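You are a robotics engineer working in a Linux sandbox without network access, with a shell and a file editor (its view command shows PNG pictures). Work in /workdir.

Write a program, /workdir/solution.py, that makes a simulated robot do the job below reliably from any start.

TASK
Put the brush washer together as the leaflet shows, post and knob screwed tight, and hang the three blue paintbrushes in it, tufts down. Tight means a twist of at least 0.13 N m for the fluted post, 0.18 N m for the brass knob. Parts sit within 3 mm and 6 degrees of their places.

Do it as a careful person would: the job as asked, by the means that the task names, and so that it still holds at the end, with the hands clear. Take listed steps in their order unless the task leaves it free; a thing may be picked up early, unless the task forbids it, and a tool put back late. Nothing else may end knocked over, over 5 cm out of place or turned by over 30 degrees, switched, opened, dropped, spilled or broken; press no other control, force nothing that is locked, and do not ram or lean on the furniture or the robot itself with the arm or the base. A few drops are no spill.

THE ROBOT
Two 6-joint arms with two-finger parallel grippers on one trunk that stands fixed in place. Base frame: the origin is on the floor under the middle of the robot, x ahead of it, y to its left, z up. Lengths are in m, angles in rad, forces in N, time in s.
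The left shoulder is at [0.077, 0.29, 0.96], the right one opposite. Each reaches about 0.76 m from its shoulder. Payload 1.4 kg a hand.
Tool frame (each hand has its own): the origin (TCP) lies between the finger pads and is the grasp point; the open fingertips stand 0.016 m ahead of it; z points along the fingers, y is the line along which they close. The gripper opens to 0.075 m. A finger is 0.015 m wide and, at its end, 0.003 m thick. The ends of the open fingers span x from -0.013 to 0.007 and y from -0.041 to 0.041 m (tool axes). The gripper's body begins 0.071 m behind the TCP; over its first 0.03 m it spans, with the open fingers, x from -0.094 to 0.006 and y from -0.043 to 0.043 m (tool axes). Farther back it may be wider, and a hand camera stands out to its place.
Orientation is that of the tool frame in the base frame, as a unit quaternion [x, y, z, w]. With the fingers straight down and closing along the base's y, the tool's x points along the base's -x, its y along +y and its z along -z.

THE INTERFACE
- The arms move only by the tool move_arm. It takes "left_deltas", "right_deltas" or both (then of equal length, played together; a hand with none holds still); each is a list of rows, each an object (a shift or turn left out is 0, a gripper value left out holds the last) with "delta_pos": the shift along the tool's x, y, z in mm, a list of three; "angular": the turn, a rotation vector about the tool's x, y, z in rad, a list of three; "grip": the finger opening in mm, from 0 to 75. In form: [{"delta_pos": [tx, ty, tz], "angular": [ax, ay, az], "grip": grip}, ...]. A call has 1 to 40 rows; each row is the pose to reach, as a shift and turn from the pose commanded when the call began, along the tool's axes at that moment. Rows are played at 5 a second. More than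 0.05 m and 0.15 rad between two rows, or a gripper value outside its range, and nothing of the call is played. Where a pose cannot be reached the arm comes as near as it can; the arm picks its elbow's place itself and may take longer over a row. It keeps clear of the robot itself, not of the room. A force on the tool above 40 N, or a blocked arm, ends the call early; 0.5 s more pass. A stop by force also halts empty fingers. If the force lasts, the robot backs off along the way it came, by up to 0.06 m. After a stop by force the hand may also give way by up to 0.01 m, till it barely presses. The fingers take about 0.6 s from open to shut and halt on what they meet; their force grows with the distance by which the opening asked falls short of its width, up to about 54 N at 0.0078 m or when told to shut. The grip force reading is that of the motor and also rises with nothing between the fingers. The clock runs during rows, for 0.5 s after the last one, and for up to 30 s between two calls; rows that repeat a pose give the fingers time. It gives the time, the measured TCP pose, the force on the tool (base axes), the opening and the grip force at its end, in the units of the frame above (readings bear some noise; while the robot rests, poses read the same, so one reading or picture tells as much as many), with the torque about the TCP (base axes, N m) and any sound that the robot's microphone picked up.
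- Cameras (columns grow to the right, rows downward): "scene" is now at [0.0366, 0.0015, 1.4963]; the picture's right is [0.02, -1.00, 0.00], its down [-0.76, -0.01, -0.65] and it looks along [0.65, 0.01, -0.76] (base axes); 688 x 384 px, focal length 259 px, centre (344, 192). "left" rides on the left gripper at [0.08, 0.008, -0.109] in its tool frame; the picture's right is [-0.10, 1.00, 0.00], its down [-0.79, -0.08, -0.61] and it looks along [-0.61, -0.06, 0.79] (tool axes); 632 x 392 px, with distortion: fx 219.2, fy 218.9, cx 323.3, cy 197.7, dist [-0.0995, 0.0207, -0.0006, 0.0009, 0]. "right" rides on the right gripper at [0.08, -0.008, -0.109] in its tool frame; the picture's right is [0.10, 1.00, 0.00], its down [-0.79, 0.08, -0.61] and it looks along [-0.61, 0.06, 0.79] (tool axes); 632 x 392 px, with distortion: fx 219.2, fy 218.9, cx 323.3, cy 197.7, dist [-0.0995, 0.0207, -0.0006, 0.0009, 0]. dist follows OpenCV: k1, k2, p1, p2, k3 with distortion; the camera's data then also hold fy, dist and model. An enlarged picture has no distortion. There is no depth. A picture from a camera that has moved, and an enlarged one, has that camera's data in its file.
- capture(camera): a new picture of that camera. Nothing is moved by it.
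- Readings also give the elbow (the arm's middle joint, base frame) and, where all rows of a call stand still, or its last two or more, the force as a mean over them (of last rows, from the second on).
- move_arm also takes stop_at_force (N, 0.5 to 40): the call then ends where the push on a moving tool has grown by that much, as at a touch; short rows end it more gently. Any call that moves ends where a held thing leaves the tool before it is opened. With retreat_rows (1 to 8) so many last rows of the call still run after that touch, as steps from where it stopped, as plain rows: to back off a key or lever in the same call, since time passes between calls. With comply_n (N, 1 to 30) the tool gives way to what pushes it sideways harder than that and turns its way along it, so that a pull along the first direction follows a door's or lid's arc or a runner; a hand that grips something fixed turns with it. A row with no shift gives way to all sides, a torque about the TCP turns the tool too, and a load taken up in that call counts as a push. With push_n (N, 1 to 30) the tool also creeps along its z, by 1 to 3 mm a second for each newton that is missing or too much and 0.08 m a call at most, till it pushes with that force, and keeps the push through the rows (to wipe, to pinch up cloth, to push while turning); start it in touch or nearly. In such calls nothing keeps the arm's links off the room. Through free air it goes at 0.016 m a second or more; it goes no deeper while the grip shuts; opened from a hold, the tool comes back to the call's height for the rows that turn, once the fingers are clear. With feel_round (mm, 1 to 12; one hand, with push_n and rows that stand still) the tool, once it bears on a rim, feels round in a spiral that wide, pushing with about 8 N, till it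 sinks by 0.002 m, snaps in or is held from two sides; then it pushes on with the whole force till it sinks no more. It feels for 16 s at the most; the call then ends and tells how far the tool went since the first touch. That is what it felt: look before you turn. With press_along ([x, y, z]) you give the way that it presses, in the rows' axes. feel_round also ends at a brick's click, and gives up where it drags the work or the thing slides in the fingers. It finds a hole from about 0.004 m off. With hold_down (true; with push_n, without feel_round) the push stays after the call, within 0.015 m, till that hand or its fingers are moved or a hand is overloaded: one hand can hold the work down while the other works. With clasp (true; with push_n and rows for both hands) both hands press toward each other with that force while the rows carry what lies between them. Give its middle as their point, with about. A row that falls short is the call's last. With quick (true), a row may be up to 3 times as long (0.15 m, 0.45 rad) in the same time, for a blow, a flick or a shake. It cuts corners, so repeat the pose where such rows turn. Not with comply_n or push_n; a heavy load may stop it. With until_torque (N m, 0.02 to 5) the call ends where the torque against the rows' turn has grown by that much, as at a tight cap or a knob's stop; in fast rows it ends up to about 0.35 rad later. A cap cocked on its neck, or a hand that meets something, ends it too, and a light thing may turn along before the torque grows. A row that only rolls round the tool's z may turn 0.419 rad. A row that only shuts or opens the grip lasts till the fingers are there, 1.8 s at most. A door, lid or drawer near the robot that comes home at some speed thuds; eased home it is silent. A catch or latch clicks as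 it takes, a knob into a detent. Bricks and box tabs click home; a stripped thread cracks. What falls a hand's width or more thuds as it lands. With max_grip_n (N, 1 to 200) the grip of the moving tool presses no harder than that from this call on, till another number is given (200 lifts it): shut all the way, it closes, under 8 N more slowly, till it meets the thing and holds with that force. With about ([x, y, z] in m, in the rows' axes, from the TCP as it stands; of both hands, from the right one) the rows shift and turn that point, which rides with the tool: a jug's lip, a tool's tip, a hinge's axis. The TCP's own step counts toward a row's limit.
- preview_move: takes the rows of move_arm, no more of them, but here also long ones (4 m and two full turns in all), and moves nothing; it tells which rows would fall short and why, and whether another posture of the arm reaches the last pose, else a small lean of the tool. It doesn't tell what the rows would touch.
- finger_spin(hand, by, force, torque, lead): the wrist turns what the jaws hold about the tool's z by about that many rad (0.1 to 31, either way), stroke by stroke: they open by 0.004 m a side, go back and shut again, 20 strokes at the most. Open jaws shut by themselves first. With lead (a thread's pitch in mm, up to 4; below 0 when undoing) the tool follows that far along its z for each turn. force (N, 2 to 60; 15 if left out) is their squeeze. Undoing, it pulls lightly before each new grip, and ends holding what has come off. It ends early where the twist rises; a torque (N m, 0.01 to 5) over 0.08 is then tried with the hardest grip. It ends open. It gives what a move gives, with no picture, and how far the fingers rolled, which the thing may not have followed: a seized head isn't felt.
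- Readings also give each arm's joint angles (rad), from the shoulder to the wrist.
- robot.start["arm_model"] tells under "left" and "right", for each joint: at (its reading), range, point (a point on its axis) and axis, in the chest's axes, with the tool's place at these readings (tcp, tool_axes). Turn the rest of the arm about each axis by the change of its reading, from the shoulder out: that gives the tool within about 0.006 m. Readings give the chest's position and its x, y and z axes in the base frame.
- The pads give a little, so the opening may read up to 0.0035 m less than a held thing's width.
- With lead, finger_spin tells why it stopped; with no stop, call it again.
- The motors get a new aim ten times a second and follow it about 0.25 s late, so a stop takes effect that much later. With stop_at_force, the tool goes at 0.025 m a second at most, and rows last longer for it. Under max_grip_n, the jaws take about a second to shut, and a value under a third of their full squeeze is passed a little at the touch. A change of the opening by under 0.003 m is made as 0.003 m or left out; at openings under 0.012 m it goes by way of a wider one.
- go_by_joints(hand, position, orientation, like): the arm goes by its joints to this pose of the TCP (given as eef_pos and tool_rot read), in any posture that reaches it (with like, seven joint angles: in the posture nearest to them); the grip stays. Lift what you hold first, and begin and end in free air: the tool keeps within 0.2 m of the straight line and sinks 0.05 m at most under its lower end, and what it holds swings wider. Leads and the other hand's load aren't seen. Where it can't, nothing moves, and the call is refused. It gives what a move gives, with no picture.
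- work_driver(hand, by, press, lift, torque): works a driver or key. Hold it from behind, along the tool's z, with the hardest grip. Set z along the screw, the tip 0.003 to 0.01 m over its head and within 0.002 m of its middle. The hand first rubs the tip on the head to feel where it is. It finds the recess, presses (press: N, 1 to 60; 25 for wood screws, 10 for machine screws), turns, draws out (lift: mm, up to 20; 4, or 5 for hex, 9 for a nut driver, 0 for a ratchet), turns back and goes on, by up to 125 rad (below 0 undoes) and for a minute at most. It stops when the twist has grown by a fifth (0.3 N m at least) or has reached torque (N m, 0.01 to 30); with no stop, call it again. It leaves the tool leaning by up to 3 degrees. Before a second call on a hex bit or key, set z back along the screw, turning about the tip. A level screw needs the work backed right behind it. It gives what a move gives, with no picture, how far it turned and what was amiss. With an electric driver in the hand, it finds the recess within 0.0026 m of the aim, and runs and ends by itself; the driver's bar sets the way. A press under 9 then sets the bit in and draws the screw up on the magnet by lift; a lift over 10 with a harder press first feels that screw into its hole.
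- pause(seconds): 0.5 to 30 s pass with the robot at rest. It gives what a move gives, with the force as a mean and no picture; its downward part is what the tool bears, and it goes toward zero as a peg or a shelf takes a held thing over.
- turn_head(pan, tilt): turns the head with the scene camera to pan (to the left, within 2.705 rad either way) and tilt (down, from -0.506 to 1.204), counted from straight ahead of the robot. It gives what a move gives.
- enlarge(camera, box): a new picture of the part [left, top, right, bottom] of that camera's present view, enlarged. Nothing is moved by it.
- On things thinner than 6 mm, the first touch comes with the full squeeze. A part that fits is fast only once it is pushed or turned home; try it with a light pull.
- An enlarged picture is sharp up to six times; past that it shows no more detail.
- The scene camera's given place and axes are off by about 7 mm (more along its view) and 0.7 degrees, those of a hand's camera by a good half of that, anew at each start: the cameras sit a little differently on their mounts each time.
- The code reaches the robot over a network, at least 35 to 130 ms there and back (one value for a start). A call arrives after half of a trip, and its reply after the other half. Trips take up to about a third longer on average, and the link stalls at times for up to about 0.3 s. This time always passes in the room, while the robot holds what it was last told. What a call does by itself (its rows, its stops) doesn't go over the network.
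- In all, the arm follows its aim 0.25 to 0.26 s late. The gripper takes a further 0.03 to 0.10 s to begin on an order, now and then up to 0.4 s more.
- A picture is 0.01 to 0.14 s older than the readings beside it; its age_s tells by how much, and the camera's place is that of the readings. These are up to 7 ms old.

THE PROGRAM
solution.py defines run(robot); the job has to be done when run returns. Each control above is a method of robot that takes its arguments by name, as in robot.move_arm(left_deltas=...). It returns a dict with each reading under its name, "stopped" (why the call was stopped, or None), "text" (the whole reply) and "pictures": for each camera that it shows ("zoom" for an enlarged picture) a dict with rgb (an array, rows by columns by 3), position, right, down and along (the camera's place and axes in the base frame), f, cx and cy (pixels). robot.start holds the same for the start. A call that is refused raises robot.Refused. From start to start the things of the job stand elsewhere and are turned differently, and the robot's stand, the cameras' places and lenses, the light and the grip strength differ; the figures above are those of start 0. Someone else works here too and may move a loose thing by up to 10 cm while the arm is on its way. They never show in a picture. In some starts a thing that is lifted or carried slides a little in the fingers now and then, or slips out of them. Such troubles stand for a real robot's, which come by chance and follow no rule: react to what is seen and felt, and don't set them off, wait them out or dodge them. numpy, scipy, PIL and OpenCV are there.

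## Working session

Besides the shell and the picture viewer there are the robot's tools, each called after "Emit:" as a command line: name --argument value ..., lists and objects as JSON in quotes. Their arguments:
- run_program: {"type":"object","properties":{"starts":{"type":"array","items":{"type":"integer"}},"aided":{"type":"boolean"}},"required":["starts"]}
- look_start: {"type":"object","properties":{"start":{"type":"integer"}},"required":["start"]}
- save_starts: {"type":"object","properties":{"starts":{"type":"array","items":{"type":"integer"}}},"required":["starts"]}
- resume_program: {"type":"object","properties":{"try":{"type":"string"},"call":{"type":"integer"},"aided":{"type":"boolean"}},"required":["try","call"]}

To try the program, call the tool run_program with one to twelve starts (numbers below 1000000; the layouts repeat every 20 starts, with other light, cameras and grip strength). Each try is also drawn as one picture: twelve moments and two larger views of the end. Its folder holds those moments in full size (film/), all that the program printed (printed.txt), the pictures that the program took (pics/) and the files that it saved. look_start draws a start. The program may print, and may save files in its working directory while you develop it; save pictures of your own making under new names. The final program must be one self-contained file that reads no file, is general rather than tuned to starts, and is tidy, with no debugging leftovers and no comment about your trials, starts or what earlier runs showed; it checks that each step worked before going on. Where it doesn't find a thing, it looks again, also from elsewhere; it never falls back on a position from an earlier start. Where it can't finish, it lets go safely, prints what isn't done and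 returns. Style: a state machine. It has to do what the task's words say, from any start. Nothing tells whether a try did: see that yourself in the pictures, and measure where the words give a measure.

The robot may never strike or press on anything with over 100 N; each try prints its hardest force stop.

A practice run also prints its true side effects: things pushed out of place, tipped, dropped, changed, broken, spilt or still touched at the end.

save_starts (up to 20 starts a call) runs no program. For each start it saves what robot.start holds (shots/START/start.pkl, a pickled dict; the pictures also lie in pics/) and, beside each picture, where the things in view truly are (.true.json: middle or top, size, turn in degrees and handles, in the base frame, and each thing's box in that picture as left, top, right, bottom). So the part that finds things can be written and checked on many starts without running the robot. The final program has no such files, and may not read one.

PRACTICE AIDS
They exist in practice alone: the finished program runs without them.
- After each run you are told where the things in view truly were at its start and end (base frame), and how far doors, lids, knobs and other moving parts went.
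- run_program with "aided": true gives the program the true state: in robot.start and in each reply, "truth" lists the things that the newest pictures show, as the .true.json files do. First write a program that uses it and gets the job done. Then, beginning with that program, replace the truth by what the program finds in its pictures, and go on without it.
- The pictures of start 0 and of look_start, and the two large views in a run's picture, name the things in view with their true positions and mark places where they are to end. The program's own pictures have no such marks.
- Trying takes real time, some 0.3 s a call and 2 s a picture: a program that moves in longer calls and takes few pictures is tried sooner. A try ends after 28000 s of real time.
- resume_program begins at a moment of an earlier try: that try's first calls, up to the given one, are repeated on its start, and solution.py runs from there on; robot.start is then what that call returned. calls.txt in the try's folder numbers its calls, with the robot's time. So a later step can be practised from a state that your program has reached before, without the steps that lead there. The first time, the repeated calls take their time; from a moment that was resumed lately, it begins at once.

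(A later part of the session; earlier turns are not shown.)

View /workdir/v/a.png

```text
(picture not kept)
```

```bash
cd /workdir; wc -l src/*.py tools/*; cat tools/build.sh; cat src/a_head.py src/b_shapes.py src/b2_parts.py
```

```text
   107 src/a_head.py
    75 src/b2_parts.py
   115 src/b_shapes.py
   271 src/c_vision.py
   217 src/d_arm.py
    37 src/e1.py
    45 src/e2.py
    43 src/e3.py
   252 src/e_bench.py
    65 src/explib.py
   190 src/f_plan.py
   395 src/g_job.py
    26 src/x1.py
    20 src/x2.py
    18 src/x3.py
     5 src/x4.py
    13 src/x5.py
    21 src/y_stub.py
    80 src/z_dev.py
     2 tools/brief.sh
     7 tools/build.sh
    20 tools/cal0.py
    15 tools/cal1.py
     8 tools/calls.py
    41 tools/dev.py
    42 tools/dims.py
    17 tools/dims1.py
    82 tools/dims2.py
     6 tools/edit.py
    32 tools/find0.py
    18 tools/fing.py
    28 tools/fing2.py
    15 tools/fing3.py
    23 tools/fric.py
    19 tools/fric2.py
    45 tools/kin.py
    21 tools/kinerr.py
    17 tools/lib.py
    17 tools/mont.py
    14 tools/ov.py
    30 tools/plan0.py
    13 tools/see.py
    13 tools/show.py
    14 tools/slab.py
    15 tools/slab2.py
    16 tools/stiff.py
    13 tools/t1.py
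    17 tools/t2.py
     9 tools/thread.py
    10 tools/truths.py
    97 tools/vis0.py
  2731 total
#!/bin/bash
# build.sh 'OPT dict' [extra files]   |   build.sh final
cd /workdir
CORE=$(ls src/[a-h]_*.py src/b2_parts.py | sed 's/b2_/b~/' | LC_ALL=C sort | sed 's/b~/b2_/')
if [ "$1" = final ]; then cat $CORE > solution.py; else
O="$1"; shift; { cat $CORE; echo; echo "OPT = dict($O)"; cat src/z_dev.py "$@"; } > solution.py; fi
python3 -m py_compile solution.py
import collections
import contextlib
import itertools

import cv2
import numpy as np
from scipy.linalg import block_diag
from scipy.spatial import ConvexHull
from scipy.spatial.distance import cdist
from scipy.spatial.transform import Rotation

MM = 0.001
DEG = np.pi / 180
X, Y, Z = np.eye(3)


class Trouble(Exception):
    """A step has not gone as it should."""


# ---------------------------------------------------------------------------------------------
# Poses (4 x 4 matrices) and twists (shift and rotation vector about a pose's own origin)
# ---------------------------------------------------------------------------------------------

def rot(vector):
    return cv2.Rodrigues(np.asarray(vector, float))[0]


def rotvec(matrix):
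    return Rotation.from_matrix(matrix).as_rotvec()


def pose(position=(0, 0, 0), axes=np.eye(3)):
    """One pose, or one for each of many positions."""
    out = np.zeros((*np.shape(position)[:-1], 4, 4))
    out[..., :3, :3], out[..., :3, 3], out[..., 3, 3] = axes, position, 1
    return out


def inverse(frame):
    return pose(-frame[:3, :3].T @ frame[:3, 3], frame[:3, :3].T)


def carry(frame, points):
    return np.asarray(points, float) @ frame[:3, :3].T + frame[:3, 3]


def shifted(frame, shift):
    return pose(frame[:3, 3] + shift, frame[:3, :3])


def twisted(frame, twist):
    return pose(frame[:3, 3] + twist[:3], rot(twist[3:]) @ frame[:3, :3])


def twist_to(goal, frame):
    return np.r_[goal[:3, 3] - frame[:3, 3], rotvec(goal[:3, :3] @ frame[:3, :3].T)]


def swung(frame, point, vector):
    """The pose turned by a rotation vector about a point."""
    return pose(point, rot(vector)) @ shifted(frame, -np.asarray(point))


def norm(vector):
    return np.linalg.norm(vector, axis=-1)


def unit(vector):
    return vector / (norm(vector)[..., None] + 1e-12)


def turn_between(start, end):
    """The shortest rotation vector that takes one direction to another."""
    axis = np.cross(start, end)
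    return unit(axis) * np.arctan2(norm(axis), start @ end)


def slant(frame):
    """The angle between a pose's z and the vertical."""
    return np.arccos(np.clip(frame[2, 2], -1, 1))


def spread(shift, turn):
    """A twist covariance from standard deviations in mm and degrees (one number or three each)."""
    return np.diag(np.r_[np.ones(3) * shift * MM, np.ones(3) * turn * DEG] ** 2 + 1e-12)


def hinge(axis, angles, point=np.zeros(3)):
    """Poses that turn space about a line, one for each angle."""
    cross = np.cross(np.eye(3), axis)
    angles = np.asarray(angles, float)[..., None, None]
    out = np.tile(np.eye(4), angles.shape)
    out[..., :3, :3] += np.sin(angles) * cross + (1 - np.cos(angles)) * (cross @ cross)
    out[..., :3, 3] = point - out[..., :3, :3] @ point
    return out


def angle_about(axis, start, end):
    along = (start @ axis) * (end @ axis)
    return np.arctan2(np.cross(start, end) @ axis, (start * end).sum(-1) - along)


def carry_each(frames, points):
    return points @ np.swapaxes(frames[..., :3, :3], -1, -2) + frames[..., None, :3, 3]


# ---------------------------------------------------------------------------------------------
# Shapes (sizes in mm)
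# ---------------------------------------------------------------------------------------------

class Lathed:
    """A shape that is round about its z.

    rings:  circular edges (z, radius) or (z, radius, x, y)
    walls:  cones (z0, radius0, z1, radius1) whose two side lines show
    solids: tubes (z0, z1, inner radius, outer radius) that hide what lies behind them
    """

    def __init__(self, rings, walls, solids, tolerance=0.15):
        self.walls, self.solids = np.array(walls) * MM, np.array(solids) * MM
        self.tolerance = tolerance * MM
        self.height, self.radius = self.solids[:, 1].max(), self.solids[:, 3].max()
        self.skin = np.array([(x, y, z) for z0, z1, _, outer in self.solids
                              for z in np.linspace(z0, z1, 2 + int((z1 - z0) / 0.015))
                              for x, y in around(outer, 4 + int(outer / 0.003))])
        self.rings = []
        for z, radius, *middle in rings:
            angles = np.linspace(0, 2 * np.pi, int(12 + 4 * radius), endpoint=False)
            out = np.c_[np.cos(angles), np.sin(angles), 0 * angles]
            self.rings.append(((radius * out + [*(middle or (0, 0)), z]) * MM, np.cross(Z, out)))

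    def edges(self, eye):
        """Points, tangents and edge numbers of the outline as seen from a point."""
        curves = list(self.rings)
        for (z0, r0, z1, r1), side in itertools.product(self.walls, (-1, 1)):
            cosine = (r0 + (r1 - r0) * (eye[2] - z0) / (z1 - z0)) / max(norm(eye[:2]), 1e-6)
            if abs(cosine) < 0.95:
                angle = np.arctan2(eye[1], eye[0]) + side * np.arccos(cosine)
                out = np.array([np.cos(angle), np.sin(angle), 0])
                curves.append(segment(r0 * out + z0 * Z, r1 * out + z1 * Z, MM))
        return joined(curves)

    def hides(self, points, eye, own):
        """Which points are hidden from the eye; the shape's own edges get the benefit of doubt."""
        margin = -0.3 * MM if own else 0.6 * MM
        rays = eye - points
        rise = np.where(np.abs(rays[:, 2]) < 1e-9, 1e-9, rays[:, 2])
        closest = -(points[:, :2] * rays[:, :2]).sum(1) / (norm(rays[:, :2]) ** 2 + 1e-12)
        hidden = np.zeros(len(points), bool)
        for z0, z1, inner, outer in self.solids:
            ends = np.sort([(z0 - margin - points[:, 2]) / rise, (z1 + margin - points[:, 2]) / rise], 0)
            enter, leave = np.clip(ends, 0, 1)
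            radii = norm(points[:, :2] + np.array([enter, leave, np.clip(closest, enter, leave)])[..., None]
                         * rays[:, :2])
            hidden |= (leave > enter) & (radii.min(0) < outer + margin) & (radii.max(0) > inner - margin)
        return hidden

    def distance(self, points):
        radius, z = norm(points[..., :2])[..., None], points[..., 2:]
        z0, z1, inner, outer = self.solids.T
        aside = np.maximum(radius - outer, np.where(inner > 0, inner - radius, -1))
        along = np.maximum(z0 - z, z - z1)
        return (np.hypot(aside.clip(0), along.clip(0)) + np.maximum(aside, along).clip(None, 0)).min(-1)


class Faceted:
    """A shape with straight edges (pairs of points) and convex blocks (lists of corners)."""

    def __init__(self, lines, blocks, step, tolerance=0.15, margin=1.0):
        self.tolerance, self.margin = tolerance * MM, margin * MM
        self.lines = [segment(*np.array(line) * MM, step * MM) for line in lines]
        self.blocks = [np.unique(ConvexHull(np.array(block) * MM).equations.round(6), axis=0) for block in blocks]

    def edges(self, eye):
        return joined(self.lines)

    def hides(self, points, eye, own):
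        hidden = np.zeros(len(points), bool)
        for planes in self.blocks:
            outside = points @ planes[:, :3].T + planes[:, 3] - (-0.3 * MM if own else self.margin)
            rate = (eye - points) @ planes[:, :3].T
            crossing = -outside / np.where(np.abs(rate) < 1e-12, 1e-12, rate)
            enter = np.where(rate < 0, crossing, 0).max(1).clip(0, None)
            hidden |= enter < np.where(rate >= 0, crossing, 1).min(1).clip(None, 1)
        return hidden

    def distance(self, points):
        return np.min([(points @ planes[:, :3].T + planes[:, 3]).max(-1) for planes in self.blocks], 0)


def segment(start, end, step):
    count = max(3, int(norm(end - start) / step))
    shares = (np.arange(count)[:, None] + 0.5) / count
    return start + shares * (end - start), np.tile(unit(end - start), (count, 1))


def joined(curves):
    curves = [(np.zeros((0, 3)),) * 2, *curves]
    labels = [np.full(len(points), k) for k, (points, _) in enumerate(curves)]
    return (*map(np.vstack, zip(*curves)), np.concatenate(labels))


def around(radius, count, phase=0.0):
    angles = phase + 2 * np.pi * np.arange(count) / count
    return np.c_[radius * np.cos(angles), radius * np.sin(angles)]


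def box(xs, ys, zs):
    return list(itertools.product(xs, ys, zs))


def lattice(xs, ys, zs, step):
    """Points (in m) that fill a box (in mm)."""
    ticks = [np.arange(min(span), max(span) + 0.01, step) for span in (xs, ys, zs)]
    return np.stack(np.meshgrid(*ticks), -1).reshape(-1, 3) * MM


def loop(corners):
    return list(zip(corners, corners[1:] + corners[:1]))


BOARD_TOP = 742
BOARD_CORNERS = [(165, 430), (165, -430), (-165, -430), (-165, 430)]
BOARD = Faceted(loop([(x, y, 0) for x, y in BOARD_CORNERS]) + loop([(x, y, -12) for x, y in BOARD_CORNERS]),
                [box((-165, 165), (-430, 430), (-12, 0))], step=2.5, tolerance=0.2, margin=-5)
POT = Lathed(rings=[(46.2, 53.9), (46.2, 56.55), (51.2, 3), (18.2, 12), (12.3, 52.5), (1.8, 57.6)],
             walls=[(2, 58.05, 43, 58.05), (19, 4, 49, 4)],
             solids=[(0, 44, 54, 57.7), (44, 45.6, 54.2, 56.4), (0, 9, 0, 57), (0, 17.7, 0, 11.8), (0, 50, 0, 3.9)])
SIEVE = Lathed(rings=[(3.1, 47.8), (23, 10.3), (23, 4.35)], walls=[(4, 11, 21, 11)],
               solids=[(0.3, 2.8, 0, 47.7), (0, 22.6, 4.5, 10.8)])
POST = Lathed(rings=[(59.4, 9.65), (91.1, 2.9), (13.3, 10), (0.3, 9.8)],
              walls=[(1, 10, 12, 10), (14, 9.92, 59, 9.92), (62, 3.9, 89, 3.9)],
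              solids=[(0, 59.5, 0, 9.6), (0, 90, 0, 3.8)])
HOLES = around(34.05, 3)
DISC = Lathed(rings=[(6, 46), (0.7, 46), (21.1, 11.45), (21, 4.4)] + [(6.1, 5.63, x, y) for x, y in HOLES],
              walls=[(7, 11.8, 20, 11.8)], solids=[(0.3, 5.7, 0, 45.8), (0, 20.7, 4.6, 11.5)])
KNOB = Lathed(rings=[(0.8, 13.65), (14, 13.5)], walls=[(1, 13.9, 12, 13.9)], solids=[(0, 13.8, 0, 13.4), (0, 16, 0, 8)])
BRUSH = Lathed(rings=[(23.9, 3.1), (52.2, 4), (66.1, 7.4), (103.1, 5.25)],
               walls=[(1, 0.8, 10, 2.9), (10, 2.9, 18, 3.95), (25, 2.95, 51, 4.05), (53, 4.1, 65, 4.3),
                      (67, 7.97, 98, 7.97), (99.5, 7.25, 103.5, 5.25), (105, 5.03, 169, 2.54)],
               solids=[(0, 10, 0, 1), (10, 52, 0, 3), (52, 66, 0, 4.1), (66.3, 99, 0, 7.8), (99, 130, 0, 4),
                       (130, 171, 0, 2.4)])


def finger_shape(side):
    """One finger, about the middle of its pad, in tool axes."""
    lines = [((6.52, 21, -43.5), (6.97, 7.56, -13)), ((6.97, 7.56, -13), (7.35, 2.45, 13)),
             ((6.76, 2.4, 14), (6.76, 0.4, 14)), ((5.1, 0, 14.5), (-6.8, 0, 14.7)),
             ((-6.8, 0, 14.7), (-32.4, 0.7, -19))]
    waist = box((7, -28), (0, 7.6), [-13])
    blocks = [box((7.3, -6.8), (0, 2.4), [14.6]) + waist, waist + box((6.5, -62), (0, 25), [-50]),
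              box((6.5, -94), (0, 27), (-45, -70))]
    return Faceted(np.array(lines) * [1, side, 1], np.array(blocks) * [1, side, 1], step=0.5, tolerance=0.1)


FINGERS = {side: finger_shape(side) for side in (-1, 1)}
PALM = Faceted([], [box((-94, 8), (-48, 48), (-59, -101)), box((-78, -12), (-33, 33), (-100, -280))], step=1)
FINGER_BALLS = MM * np.array([(x, thick / 2, z, max(thick / 2, 2.5))
                              for z, back, thick in ((13.3, -8, 3), (8, -13, 4), (2, -17, 5), (-5, -22, 6.5),
                                                     (-13, -28, 8), (-23, -37, 13), (-35, -49, 19), (-54, -94, 29))
                              for x in np.linspace(back + thick / 2, 7 - thick / 2, 4 + int(z < 5))])
HAND_BALLS = MM * np.array([(x, y, -80, 27) for x in (-74, -43, -12) for y in (-26, 0, 26)]
                           + [(-45, 0, -125, 40), (-45, 0, -165, 44), (-82, 0, -108, 22)]
                           + [(10, 0, -130, 18), (35, 3, -132, 18), (60, 6, -130, 18), (86, 8, -117, 27)])
PAD = 8 * MM * Z
DOWN = pose(axes=np.diag([-1, 1, -1]))
MIDDLE = pose([0.4, 0, 0.8])
LEVER = np.array([1, 1, 1, 0.1, 0.1, 0.1])
LEAST_BEND = 0.2
JOINT_STIFFNESS = np.array([80, 80, 80, 10, 10, 10])


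TRUNK = Faceted(loop([(-40, 424.5, 870), (160, 424.5, 870), (160, -424.5, 870), (-40, -424.5, 870)])[:3],
                [box((-200, 160), (-424.5, 424.5), (770, 870)), box((-60, 40), (-60, 60), (870, 1250))],
                step=2.5, tolerance=0.4)
LEAFLET_ZONE = Faceted([], [box((178, 500), (-380, 380), [-12]) + box((355, 500), (-380, 380), [260])], step=1)
WALLS = Faceted([], [box((-900, 900), (660 * side, 900 * side), (-300, 900)) for side in (-1, 1)], step=1)
TABLE = Faceted([], [box((-900, 900), (-900, 900), (-300, -12))], step=1)
REST = Lathed(rings=[], walls=[], solids=[(0, 15, 0, 8)])

# Colour tests: weights for the logarithm of a colour over the board's, and the sum that must be passed.
ANY, LIGHT, DARK = ((0, 0, 0), -1), ((1, 1, 1), -0.9), ((-1, -1, -1), 1.3)
GREY, BRASS, BLUE = ((-1, 0, 1), -0.3), ((1, 0, -1), 0.55), ((-1, 0, 1), 0.3)

# A kind of part rests with its axis at one of its `tilts`, and shows its `tint` within `spot` of the
# point `mark` on that axis. It is gripped above `waist`, where it has its `width`. Its foot meets the
# stack at the height `entry` and ends at the height `seat`.
Kind = collections.namedtuple("Kind", "name shape tilts tint torque mark spot waist width entry seat")
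KINDS = [Kind(*traits, *np.multiply(sizes, MM)) for *traits, sizes in (
    ("pot", POT, [0], ANY, None, (25, 30, 0, 116, 0, 0)),
    ("sieve", SIEVE, [0], LIGHT, None, (3, 20, 3, 22, 51, 18)),
    ("post", POST, [0, 90], GREY, 0.13, (45, 4, 27, 20, 51, 41)),
    ("disc", DISC, [0], DARK, None, (6, 17, 6, 23.5, 132, 101)),
    ("knob", KNOB, [0, 90], BRASS, 0.18, (8, 7, 0.5, 28, 132, 122)),
    *[("brush", BRUSH, [90], BLUE, None, (115, 1.5, 73, 16, 107, 41))] * 3)]
```

```bash
cd /workdir; cat src/c_vision.py src/d_arm.py
```

```text
# ---------------------------------------------------------------------------------------------
# Pictures, and the fitting of outlines to their edges
# ---------------------------------------------------------------------------------------------

class Body:
    """A frame, with or without a shape, whose pose is given relative to a parent frame."""

    def __init__(self, local, shape=None, parent=None, name=""):
        self.local, self.shape, self.parent, self.name = local, shape, parent, name

    @property
    def base(self):
        return np.eye(4) if self.parent is None else self.parent.world

    @property
    def world(self):
        return self.base @ self.local

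    @property
    def position(self):
        return self.world[:3, 3]

    @property
    def skin(self):
        return carry(self.world, self.shape.skin)

    def rides_on(self, other):
        return self is other or (self.parent is not None and self.parent.rides_on(other))

    def put(self, world, parent=None):
        self.parent = parent
        self.local = inverse(self.base) @ world


def camera_pose(picture):
    left, _, right = np.linalg.svd(np.array([picture["right"], picture["down"], picture["along"]]).T)
    return pose(picture["position"], left @ right)


class View:
    """A picture and the camera frame that it was taken from."""

    def __init__(self, picture, camera):
        self.camera = camera
        self.rgb = np.asarray(picture["rgb"])
        self.size = np.array(self.rgb.shape[1::-1])
        self.focal = np.array([picture["f"], picture.get("fy", picture["f"])])
        self.centre = np.array([picture["cx"], picture["cy"]]) - 0.5
        self.distortion = picture.get("dist")
        self.smooth = cv2.GaussianBlur(self.rgb.astype(np.float32), (0, 0), 0.8)
        self.grain = 0.15 + float(np.median(norm(np.diff(self.smooth[::4], axis=1))))

    def project(self, points):
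        """Pixels of points in the base frame; what is behind the camera lands far outside."""
        local = carry(inverse(self.camera.world), points)
        flat = local[..., :2] / np.maximum(local[..., 2:], 1e-3)
        if self.distortion is not None:
            k1, k2, p1, p2, k3 = self.distortion
            x, y = np.moveaxis(np.clip(flat, -4, 4), -1, 0)
            r2 = x * x + y * y
            gain = 1 + r2 * (k1 + r2 * (k2 + r2 * k3))
            flat = np.stack([x * gain + 2 * p1 * x * y + p2 * (r2 + 2 * x * x),
                             y * gain + 2 * p2 * x * y + p1 * (r2 + 2 * y * y)], -1)
        return np.where(local[..., 2:] > 0.02, flat * self.focal + self.centre, -1e4)

    def shows(self, pixels, margin=3):
        return ((pixels >= margin) & (pixels <= self.size - 1 - margin)).all(-1)

    def sample(self, pixels):
        """Interpolated colours at a two-dimensional array of pixels."""
        return cv2.remap(self.smooth, pixels.astype(np.float32), None, cv2.INTER_LINEAR,
                         borderMode=cv2.BORDER_REPLICATE)

    def cells(self, points):
        """The rows and columns of points; what lies outside the picture lands on its border."""
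        pixels = (self.project(points).clip(0, self.size - 1) + 0.5).astype(int)
        return pixels[..., 1], pixels[..., 0]

    def edges_across(self, pixels, normals, reach, keep=6):
        """Offsets (px) and strengths (0 to 1) of the best edges on a line through each pixel."""
        steps = np.arange(-np.ceil(reach.max()) - 1, np.ceil(reach.max()) + 1.1, 0.5)
        line = pixels[:, None] + steps[:, None] * normals[:, None]
        along = (normals[:, ::-1] * [-1, 1])[:, None]
        strips = [self.sample(line + side * along) for side in (-2, 0, 2)]
        mean = sum(strips) / 3
        slope = norm(mean[:, 2:] - mean[:, :-2])
        askew = norm(strips[2] - strips[0])[:, 2:-2] / 4
        before, here, after = slope[:, :-2], slope[:, 1:-1], slope[:, 2:]
        offsets = steps[2:-2] + 0.25 * (before - after) / np.minimum(before - 2 * here + after, -1e-6)
        clear = np.maximum(here - 1.5 * askew - 0.7 * self.grain, 0)
        strength = clear / (clear + 1.5 * self.grain + 0.02 * mean[:, 2:-2].mean(-1))
        strength *= (here >= before) & (here > after) & self.shows(line[:, 2:-2], 2)
        strength *= np.abs(steps[2:-2]) <= reach[:, None]
        best = np.argsort(-strength, axis=1)[:, :keep]
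        strength = np.take_along_axis(strength, best, 1)
        return np.where(strength > 0, np.take_along_axis(offsets, best, 1), 1e3), strength


def outline(view, body, blockers, spacing=7):
    """The visible edge points of a body in a view: points, pixels, normals and edge numbers."""
    eye, frame = view.camera.position, body.world
    points, tangents, labels = body.shape.edges(carry(inverse(frame), eye))
    points, tangents = carry(frame, points), tangents @ frame[:3, :3].T
    pixels = view.project(points)
    length = np.cumsum(np.minimum(norm(np.diff(pixels, axis=0, prepend=1e4)), spacing)) // spacing
    keep = np.flatnonzero((np.diff(length, prepend=-1) > 0) & view.shows(pixels))
    for other in blockers:
        if len(keep):
            back = inverse(other.world)
            keep = keep[~other.shape.hides(carry(back, points[keep]), carry(back, eye), other is body)]
    along = unit(view.project(points[keep] + 1e-4 * tangents[keep]) - pixels[keep])
    return points[keep], pixels[keep], along[:, ::-1] * [-1, 1], labels[keep]


class Fit:
    """Moves some frames until the outlines of bodies lie on the edges in the views.

    `loose` maps each frame that may move to the covariance of its twist, in its parent's axes.
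    Afterwards `support` tells for each body which share of its outline was met by an edge,
    `seen` how many outline points were in view, and `covariance` how sure each frame now is.
    """

    def __init__(self, views, bodies, loose, blockers, rounds=(1, 0.4, 0.1, 0)):
        self.views, self.bodies, self.blockers = views, bodies, blockers
        self.frames = list(loose)
        self.prior = block_diag(*loose.values())
        self.stiffness = np.linalg.inv(self.prior)
        self.random = np.random.default_rng(0)
        self.support, self.seen = dict.fromkeys(bodies, 0.0), dict.fromkeys(bodies, 0)
        self.covariance, self.merit = dict(loose), dict.fromkeys(bodies, 0.0)
        anchors = [frame.local for frame in self.frames]
        for scale in rounds:
            self.drift = np.concatenate([twist_to(f.local, a) for f, a in zip(self.frames, anchors)])
            if not self._gather(scale):
                return
            guesses = self._guess(scale) if scale else [np.zeros(len(self.drift))]
            steps = np.array([self._polish(guess) for guess in guesses])
            step = steps[self._rate(steps).argmax()]
            for frame, twist in zip(self.frames, step.reshape(-1, 6)):
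                frame.local = twisted(frame.local, twist)
        self._report(step)

    def _gather(self, scale):
        """Collects outline points, how they move with each frame, and the edges near them."""
        rows = []
        for view, (number, body) in itertools.product(self.views, enumerate(self.bodies)):
            points, pixels, normals, labels = outline(view, body, self.blockers)
            if len(points) < 3:
                continue
            pull = np.stack([((view.project(points + 1e-5 * axis) - pixels) * normals).sum(1) / 1e-5
                             for axis in (X, Y, Z)], 1)
            columns = []
            for frame in self.frames:
                axes = frame.base[:3, :3] * (int(body.rides_on(frame)) - int(view.camera.rides_on(frame)))
                columns += [pull @ axes, np.cross(points - frame.position, pull) @ axes]
            slopes = np.hstack(columns)
            blur = np.hypot(0.55, body.shape.tolerance * norm(pull))
            doubt = scale * np.sqrt(((slopes @ self.prior) * slopes).sum(1))
            offsets, strengths = view.edges_across(pixels, normals, np.minimum(3 * (doubt + blur), 60))
            weights = np.minimum(1, np.sqrt(12 / np.bincount(labels)[labels]))
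            rows.append((slopes, blur, offsets, strengths, weights, np.full(len(points), number)))
        if rows:
            (self.slopes, self.blur, self.offsets, self.strengths,
             self.weights, self.owners) = map(np.concatenate, zip(*rows))
        return bool(rows) and self.strengths.any()

    def _match(self, steps, widen=1.0):
        """For each step, outline point and nearby edge: the miss in pixels and the agreement."""
        miss = self.offsets - (steps @ self.slopes.T)[..., None]
        return miss, self.strengths / (1 + (miss / (1.5 * widen * self.blur[:, None])) ** 2) ** 2

    def _rate(self, steps, widen=1.0):
        total = steps + self.drift
        strain = ((total @ self.stiffness) * total).sum(1)
        return self._match(steps, widen)[1].max(-1) @ self.weights - 0.5 * strain

    def _guess(self, scale, count=200, keep=5):
        """Draws poses by pinning random outline points to random edges; returns the best."""
        means = np.zeros((count, len(self.drift)))
        covariances = np.tile(self.prior * scale ** 2, (count, 1, 1))
        chance = self.strengths.max(1) * self.weights * self.slopes.any(1) + 1e-9
        chance /= np.sqrt(np.bincount(self.owners, chance))[self.owners]
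        each = np.arange(count)
        for _ in range(8 + len(self.drift)):
            point = self.random.choice(len(chance), count, p=chance / chance.sum())
            slope = self.slopes[point]
            gain = np.einsum("hij,hj->hi", covariances, slope)
            variance = (gain * slope).sum(1) + (1.5 * self.blur[point]) ** 2
            miss = self.offsets[point] - (means * slope).sum(1)[:, None]
            odds = self.strengths[point] ** 2 * np.exp(-0.5 * miss ** 2 / variance[:, None])
            pick = (odds / self.random.exponential(size=odds.shape)).argmax(1)
            used = (odds[each, pick] > 0.02) / variance
            means += gain * (used * miss[each, pick])[:, None]
            covariances -= used[:, None, None] * gain[:, :, None] * gain[:, None, :]
        return [np.zeros(len(self.drift)), *means[np.argsort(-self._rate(means, 2.0))[:keep]]]

    def _normal_equations(self, step, widen):
        miss, agreement = self._match(step, widen)
        nearest = np.arange(len(miss)), agreement.argmax(1)
        weighted = self.slopes.T * (agreement[nearest] * self.weights / self.blur ** 2)
        return (weighted @ self.slopes + self.stiffness,
                weighted @ miss[nearest] - self.stiffness @ (step + self.drift))

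    def _polish(self, step):
        for widen in (3, 2.5, 2, 2, 1.5, 1.5, 1, 1, 1):
            step = step + np.linalg.solve(*self._normal_equations(step, widen))
        return step

    def _report(self, step):
        covariance = np.linalg.inv(self._normal_equations(step, 1)[0])
        for k, frame in enumerate(self.frames):
            self.covariance[frame] = covariance[6 * k:6 * k + 6, 6 * k:6 * k + 6]
        agreement = self._match(step)[1].max(1)
        for number, body in enumerate(self.bodies):
            own = agreement[self.owners == number]
            self.seen[body], self.merit[body] = len(own), float((own - 0.15).sum())
            self.support[body] = float((own > 0.12).sum() / max(len(own), 1))


class Search:
    """Rates many poses of a shape at once, by the edges in a view that nothing known accounts for."""

    def __init__(self, view, known):
        self.view = view
        fresh = np.ones(view.rgb.shape[:2], np.float32)
        for body in known:
            for pixel in outline(view, body, known, 3)[1]:
                cv2.circle(fresh, pixel.round().astype(int).tolist(), 4, 0, -1)
        down, right = np.gradient(view.smooth, axis=(0, 1))
        slopes = [norm(x * right + y * down) for x, y in around(1, 16)[:8].tolist()]
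        floor = 1.5 * view.grain + 0.02 * view.smooth.mean(-1)
        maps = []
        for across, along in zip(slopes, slopes[4:] + slopes[:4]):
            clear = np.maximum(across - 1.5 * along - 0.7 * view.grain, 0)
            near = cv2.dilate(fresh * clear / (clear + floor), np.ones((3, 3)))
            maps.append(near - cv2.blur(near, (31, 31)))
        self.maps = np.pad(np.array(maps)[:, 1:-1, 1:-1], ((0, 0), (1, 1), (1, 1)))

    def lively(self, spots, count=15000):
        """Those spots in view, at most so many, that have the most edges round them."""
        spots = spots[self.view.shows(self.view.project(spots))]
        busy = cv2.blur(self.maps.max(0) ** 2, (31, 31))
        return spots[np.argsort(-busy[self.view.cells(spots)])[:count]]

    def _rate(self, shape, stance, spots):
        """The best of some neighbouring spots for one stance, with their scores."""
        middle = spots.mean(0)
        ghost = Body(shifted(stance, middle), shape)
        points, _, normals, _ = outline(self.view, ghost, [ghost], 4)
        layers = (np.arctan2(normals[:, 1], normals[:, 0]) * 8 / np.pi).round().astype(int) % 8
        for count, keep in ((24, 200), (120, 12)):
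            step = len(points) // count + 1
            rows, columns = self.view.cells(points[::step] + (spots - middle)[:, None])
            scores = step * self.maps[layers[::step], rows, columns].sum(1)
            best = np.argsort(-scores)[:keep]
            spots, scores = spots[best], scores[best]
        return [(score, shifted(stance, spot)) for score, spot in zip(scores, spots)]

    def best(self, shape, stances, spots, count):
        """The best poses, all different, among some stances shifted to some spots."""
        tiles = (spots[:, :2] // 0.16) @ [1, 100]
        rated = [result for tile in np.unique(tiles) for stance in stances
                 for result in self._rate(shape, stance, spots[tiles == tile])]
        rated.sort(key=lambda result: -result[0])
        poses = []
        for _, frame in rated[:400]:
            if len(poses) < count and all(norm(twist_to(frame, other) * LEVER) > 9 * MM for other in poses):
                poses.append(frame)
        return poses


# ---------------------------------------------------------------------------------------------
# An arm: its kinematics, what is learned about their errors, and its moves
# ---------------------------------------------------------------------------------------------

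class Chain:
    """The nominal kinematics of the six joints; joints and poses may come in whole arrays."""

    def __init__(self, model, chest):
        real = norm(np.array(model["axis"])) > 0.5
        self.zero, self.limits = np.array(model["at"])[real], np.array(model["range"])[real].T
        self.points = carry(chest, model["point"])[real]
        self.axes = unit(np.array(model["axis"])[real] @ chest[:3, :3].T)
        self.tool = chest @ pose(model["tcp"], rot(rotvec(np.array(model["tool_axes"]).T)))
        self.wrist = self.points[5] + self.axes[5] * ((self.points[4] - self.points[5]) @ self.axes[5])
        self.upper, self.fore = np.diff(self.points[1:4], axis=0)
        self.bend = angle_about(self.axes[1], self.upper, self.fore)
        self.limits[0, 2] = self.zero[2] - self.bend + LEAST_BEND

    def links(self, joints):
        """How each link has moved from the posture of the model."""
        turns = np.moveaxis(joints - self.zero, -1, 0)
        return list(itertools.accumulate(map(hinge, self.axes, turns, self.points), np.matmul))

    def forward(self, joints):
        return self.links(joints)[-1] @ self.tool

    def solve(self, goals):
        """The joints for tool poses; they lie beyond their limits where a pose is out of reach."""
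        swing_axis, pitch_axis, _, _, yaw_axis, roll_axis = self.axes
        foot, wrist = self.points[0], np.r_[self.wrist, 1]
        motion = goals @ inverse(self.tool)
        swing = angle_about(swing_axis, self.wrist - foot, (motion @ wrist)[..., :3] - foot)
        motion = hinge(swing_axis, -swing, foot) @ motion
        pitch = angle_about(pitch_axis, roll_axis, motion[..., :3, :3] @ roll_axis)
        reach = (motion @ wrist + hinge(pitch_axis, pitch) @ np.r_[self.points[3] - self.wrist, 0])[..., :3]
        reach -= self.points[1]
        motion = hinge(pitch_axis, -pitch) @ motion
        yaw = angle_about(yaw_axis, roll_axis, motion[..., :3, :3] @ roll_axis)
        roll = angle_about(roll_axis, yaw_axis, (hinge(yaw_axis, -yaw) @ motion)[..., :3, :3] @ yaw_axis)
        upper, fore = norm(self.upper), norm(self.fore)
        elbow = np.arccos(((norm(reach) ** 2 - upper ** 2 - fore ** 2) / (2 * upper * fore)).clip(-1, 1)) - self.bend
        shoulder = angle_about(pitch_axis, self.upper + hinge(pitch_axis, elbow)[..., :3, :3] @ self.fore, reach)
        return self.zero + np.stack([swing, shoulder, elbow, pitch - shoulder - elbow, yaw, roll], -1)

    def room(self, joints):
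        """How far the joints are from the nearest of their limits."""
        return np.minimum(joints - self.limits[0], self.limits[1] - joints).min(-1)

    def lines(self, joints):
        """A point on each joint's axis, and the axes."""
        links = np.stack(self.links(joints), -3)
        points = (links[..., :3, :3] @ self.points[..., None])[..., 0] + links[..., :3, 3]
        return points, (links[..., :3, :3] @ self.axes[..., None])[..., 0]

    def loads(self, joints):
        """A rough figure for the torque that the arm's weight puts on each joint."""
        points, axes = self.lines(joints)
        weights = np.triu(np.tile([0, 6, 11, 9, 3.5, 7], (6, 1)))
        levers = weights @ points - weights.sum(1)[:, None] * points
        return (axes * np.cross(Z, levers)).sum(-1)


class Arm:
    """One arm. `tool` is the best guess of where the tool truly is, `reading` where the motors say.

    The two differ by `errors`, which a Kalman filter learns from the hand's pictures: joint offsets,
    sag under weight, a twist of the base, a lasting twist of the tool and one that fades with travel.
    """

    FADING = spread(1.0, 0.2)
    PRIOR = block_diag(np.diag(np.array([1, 1, 1, 3, 3, 3]) * DEG) ** 2,
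                       np.diag(np.array([0.1, 0.1, 0.15, 0.7, 0.7, 0.1]) * DEG) ** 2,
                       spread(9, 0.7), spread(2, 0.5), FADING)

    def __init__(self, robot, side):
        start = robot.start
        self.robot, self.side, self.outward = robot, side, 1 if side == "left" else -1
        self.chain = Chain(start["arm_model"][side], pose(start["chest position"], np.array(start["chest axes"]).T))
        self.shoulder = self.chain.points[0]
        self.errors, self.doubt = np.zeros(30), self.PRIOR.copy()
        self.tool = Body(np.eye(4), PALM)
        self.fingers = [Body(np.eye(4), FINGERS[sign], self.tool) for sign in (-1, 1)]
        self.read(start)
        self.command, self.learned_at = self.reading, self.joints
        self.camera = Body(inverse(self.reading) @ camera_pose(start["pictures"][side]), parent=self.tool, name=side)
        self.parked = self.chain.solve(pose([0.23, 0.435 * self.outward, 1.0]) @ hinge(Z, 0.7 * self.outward) @ DOWN)

    def read(self, reply):
        position, turn, self.force, self.moment, self.opening = (
            np.array(reply[f"{self.side}_{name}"])
            for name in ("eef_pos", "tool_rot", "contact_force", "moment", "opening"))
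        self.reading = pose(position, Rotation.from_quat(turn).as_matrix())
        self.joints = self.chain.solve(self.reading)
        self.tool.local = self.true_pose(self.joints)
        for sign, finger in zip((-1, 1), self.fingers):
            finger.local = pose(sign * self.opening / 2 * Y)

    def _terms(self, errors):
        offsets, sag, base, lasting, fading = errors.reshape(5, 6)
        return offsets, sag, twisted(MIDDLE, base) @ inverse(MIDDLE), twisted(np.eye(4), lasting + fading)

    def true_pose(self, joints, change=0.0):
        offsets, sag, base, tool = self._terms(self.errors + change)
        return base @ self.chain.forward(joints + offsets + sag * self.chain.loads(joints)) @ tool

    def joints_for(self, goals):
        offsets, sag, base, tool = self._terms(self.errors)
        joints = self.chain.solve(inverse(base) @ goals @ inverse(tool)) - offsets
        return joints - sag * self.chain.loads(joints - sag * self.chain.loads(joints))

    def _sensitivity(self):
        here = self.true_pose(self.joints)
        return np.array([twist_to(self.true_pose(self.joints, step), here) for step in 1e-5 * np.eye(30)]).T / 1e-5

    def forecast(self):
        """Brings the filter up to the present posture and returns the covariance of the tool's pose."""
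        keep = np.r_[np.ones(24), np.full(6, np.exp(-norm(self.joints - self.learned_at) / 0.4))]
        self.errors, self.doubt = keep * self.errors, np.outer(keep, keep) * self.doubt
        self.doubt[24:, 24:] += (1.15 - keep[-1] ** 2) * self.FADING
        self.learned_at, self.tool.local = self.joints, self.true_pose(self.joints)
        slopes = self._sensitivity()
        return slopes @ self.doubt @ slopes.T

    def learn(self, covariance):
        """Takes over the pose to which a fit has moved the tool, with the covariance that it left."""
        slopes = self._sensitivity()
        before = slopes @ self.doubt @ slopes.T
        gain = self.doubt @ slopes.T @ np.linalg.inv(before)
        for _ in range(3):
            self.errors += gain @ twist_to(self.tool.local, self.true_pose(self.joints))
        self.doubt -= gain @ (before - covariance) @ gain.T

    def balls(self, joints, opening):
        """Centres and radii of balls that cover the hand and the arm, for one or many postures."""
        fingers = [FINGER_BALLS * [1, sign, 1, 1] + [0, sign * opening / 2, 0, 0] for sign in (-1, 1)]
        hand = np.vstack([*fingers, HAND_BALLS * [1, self.outward, 1, 1]])
        links, points = self.chain.links(joints), self.chain.points
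        limbs = [carry_each(links[k], np.linspace(points[k + 1], points[k], count, endpoint=False))
                 for k, count in ((1, 4), (2, 6), (3, 1))]
        centres = np.concatenate([carry_each(self.true_pose(joints), hand[:, :3]), *limbs], -2)
        return centres, np.r_[hand[:, 3], np.full(11, 0.048)]

    @property
    def lag(self):
        """How far the command lies ahead of the tool; the soft joints push in proportion."""
        return twist_to(self.command, self.reading)

    def play(self, commands, opening=None, **options):
        """Sends poses in the motors' terms as rows."""
        grip = {} if opening is None else {"grip": float(opening / MM)}
        for first in range(0, len(commands), 40):
            batch = commands[first:first + 40]
            rows = [{"delta_pos": (step[:3, 3] / MM).tolist(), "angular": rotvec(step[:3, :3]).tolist(), **grip}
                    for step in inverse(self.command) @ batch]
            reply = self.robot.move_arm(**{f"{self.side}_deltas": rows}, **options)
            self.read(reply)
            if reply["stopped"]:
                self.command = self.reading
                if "until_torque" in options:
                    return False
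                raise Trouble(f"the {self.side} arm was stopped: {reply['stopped']}")
            self.command = batch[-1]
        return True

    def follow(self, route):
        """Goes through a list of postures, gathering and losing speed gently."""
        postures = np.concatenate([np.linspace(a, b, 30) for a, b in zip([self.joints, *route], route)])
        poses = self.chain.forward(postures)
        steps = np.array([twist_to(b, a) for a, b in zip(poses, poses[1:])])
        rows = np.r_[0, np.cumsum(np.maximum(norm(steps[:, :3]) / 0.026, norm(steps[:, 3:]) / 0.085))]
        times = rows[-1] * np.sin(np.linspace(0, np.pi / 2, int(rows[-1]) + 4)[1:]) ** 2
        self.play(self.chain.forward(np.array([np.interp(times, rows, joint) for joint in postures.T]).T))
        if norm(self.lag * LEVER) > 8 * MM:
            self.command = self.reading

    def aim(self, goal, press=0.0):
        """The command that has the tool truly at a pose, its pads pressing down with some force."""
        joints = self.joints_for(goal)
        if self.chain.room(joints) < -0.03:
            raise Trouble(f"the {self.side} arm cannot reach")
        points, axes = self.chain.lines(joints)
        levers = np.cross(axes, carry(self.chain.forward(joints), PAD) - points)[:, 2]
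        return self.chain.forward(joints - press * levers / JOINT_STIFFNESS)

    def steer(self, command, step=6 * MM):
        count = int(norm(twist_to(command, self.command) * LEVER) / step) + 1
        self.play([*between(self.command, command, count), command])

    def glide(self, goal, step=6 * MM, press=0.0):
        """Goes straight to a true pose."""
        self.steer(self.aim(goal, press), step)

    def nudge(self, twist, point=np.zeros(3), step=2 * MM):
        """Moves the command on by a true twist about a point of the tool, keeping its corrections."""
        here = self.tool.world
        there = twisted(here @ pose(point), twist) @ pose(-point)
        self.steer(self.aim(there) @ inverse(self.aim(here)) @ self.command, step)

    def shift(self, offset):
        self.nudge(np.r_[offset, 0, 0, 0], step=6 * MM)

    def settle(self, goal):
        """Nudges the tool until its pads are where a true pose has them."""
        for _ in range(6):
            miss = twist_to(goal @ pose(PAD), self.tool.world @ pose(PAD))
            if norm(miss * [1, 1, 0.6, 0.04, 0.04, 0.02]) < MM or norm(self.lag * LEVER) > 10 * MM:
                break
            self.nudge(0.8 * miss.clip(-0.01, 0.01), PAD)

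    def grip(self, opening, force=200):
        self.play([self.command] * 2, opening, max_grip_n=force)


def between(start, end, count):
    twist = twist_to(end, start)
    return [twisted(start, twist * (k + 1) / count) for k in range(count)]
```

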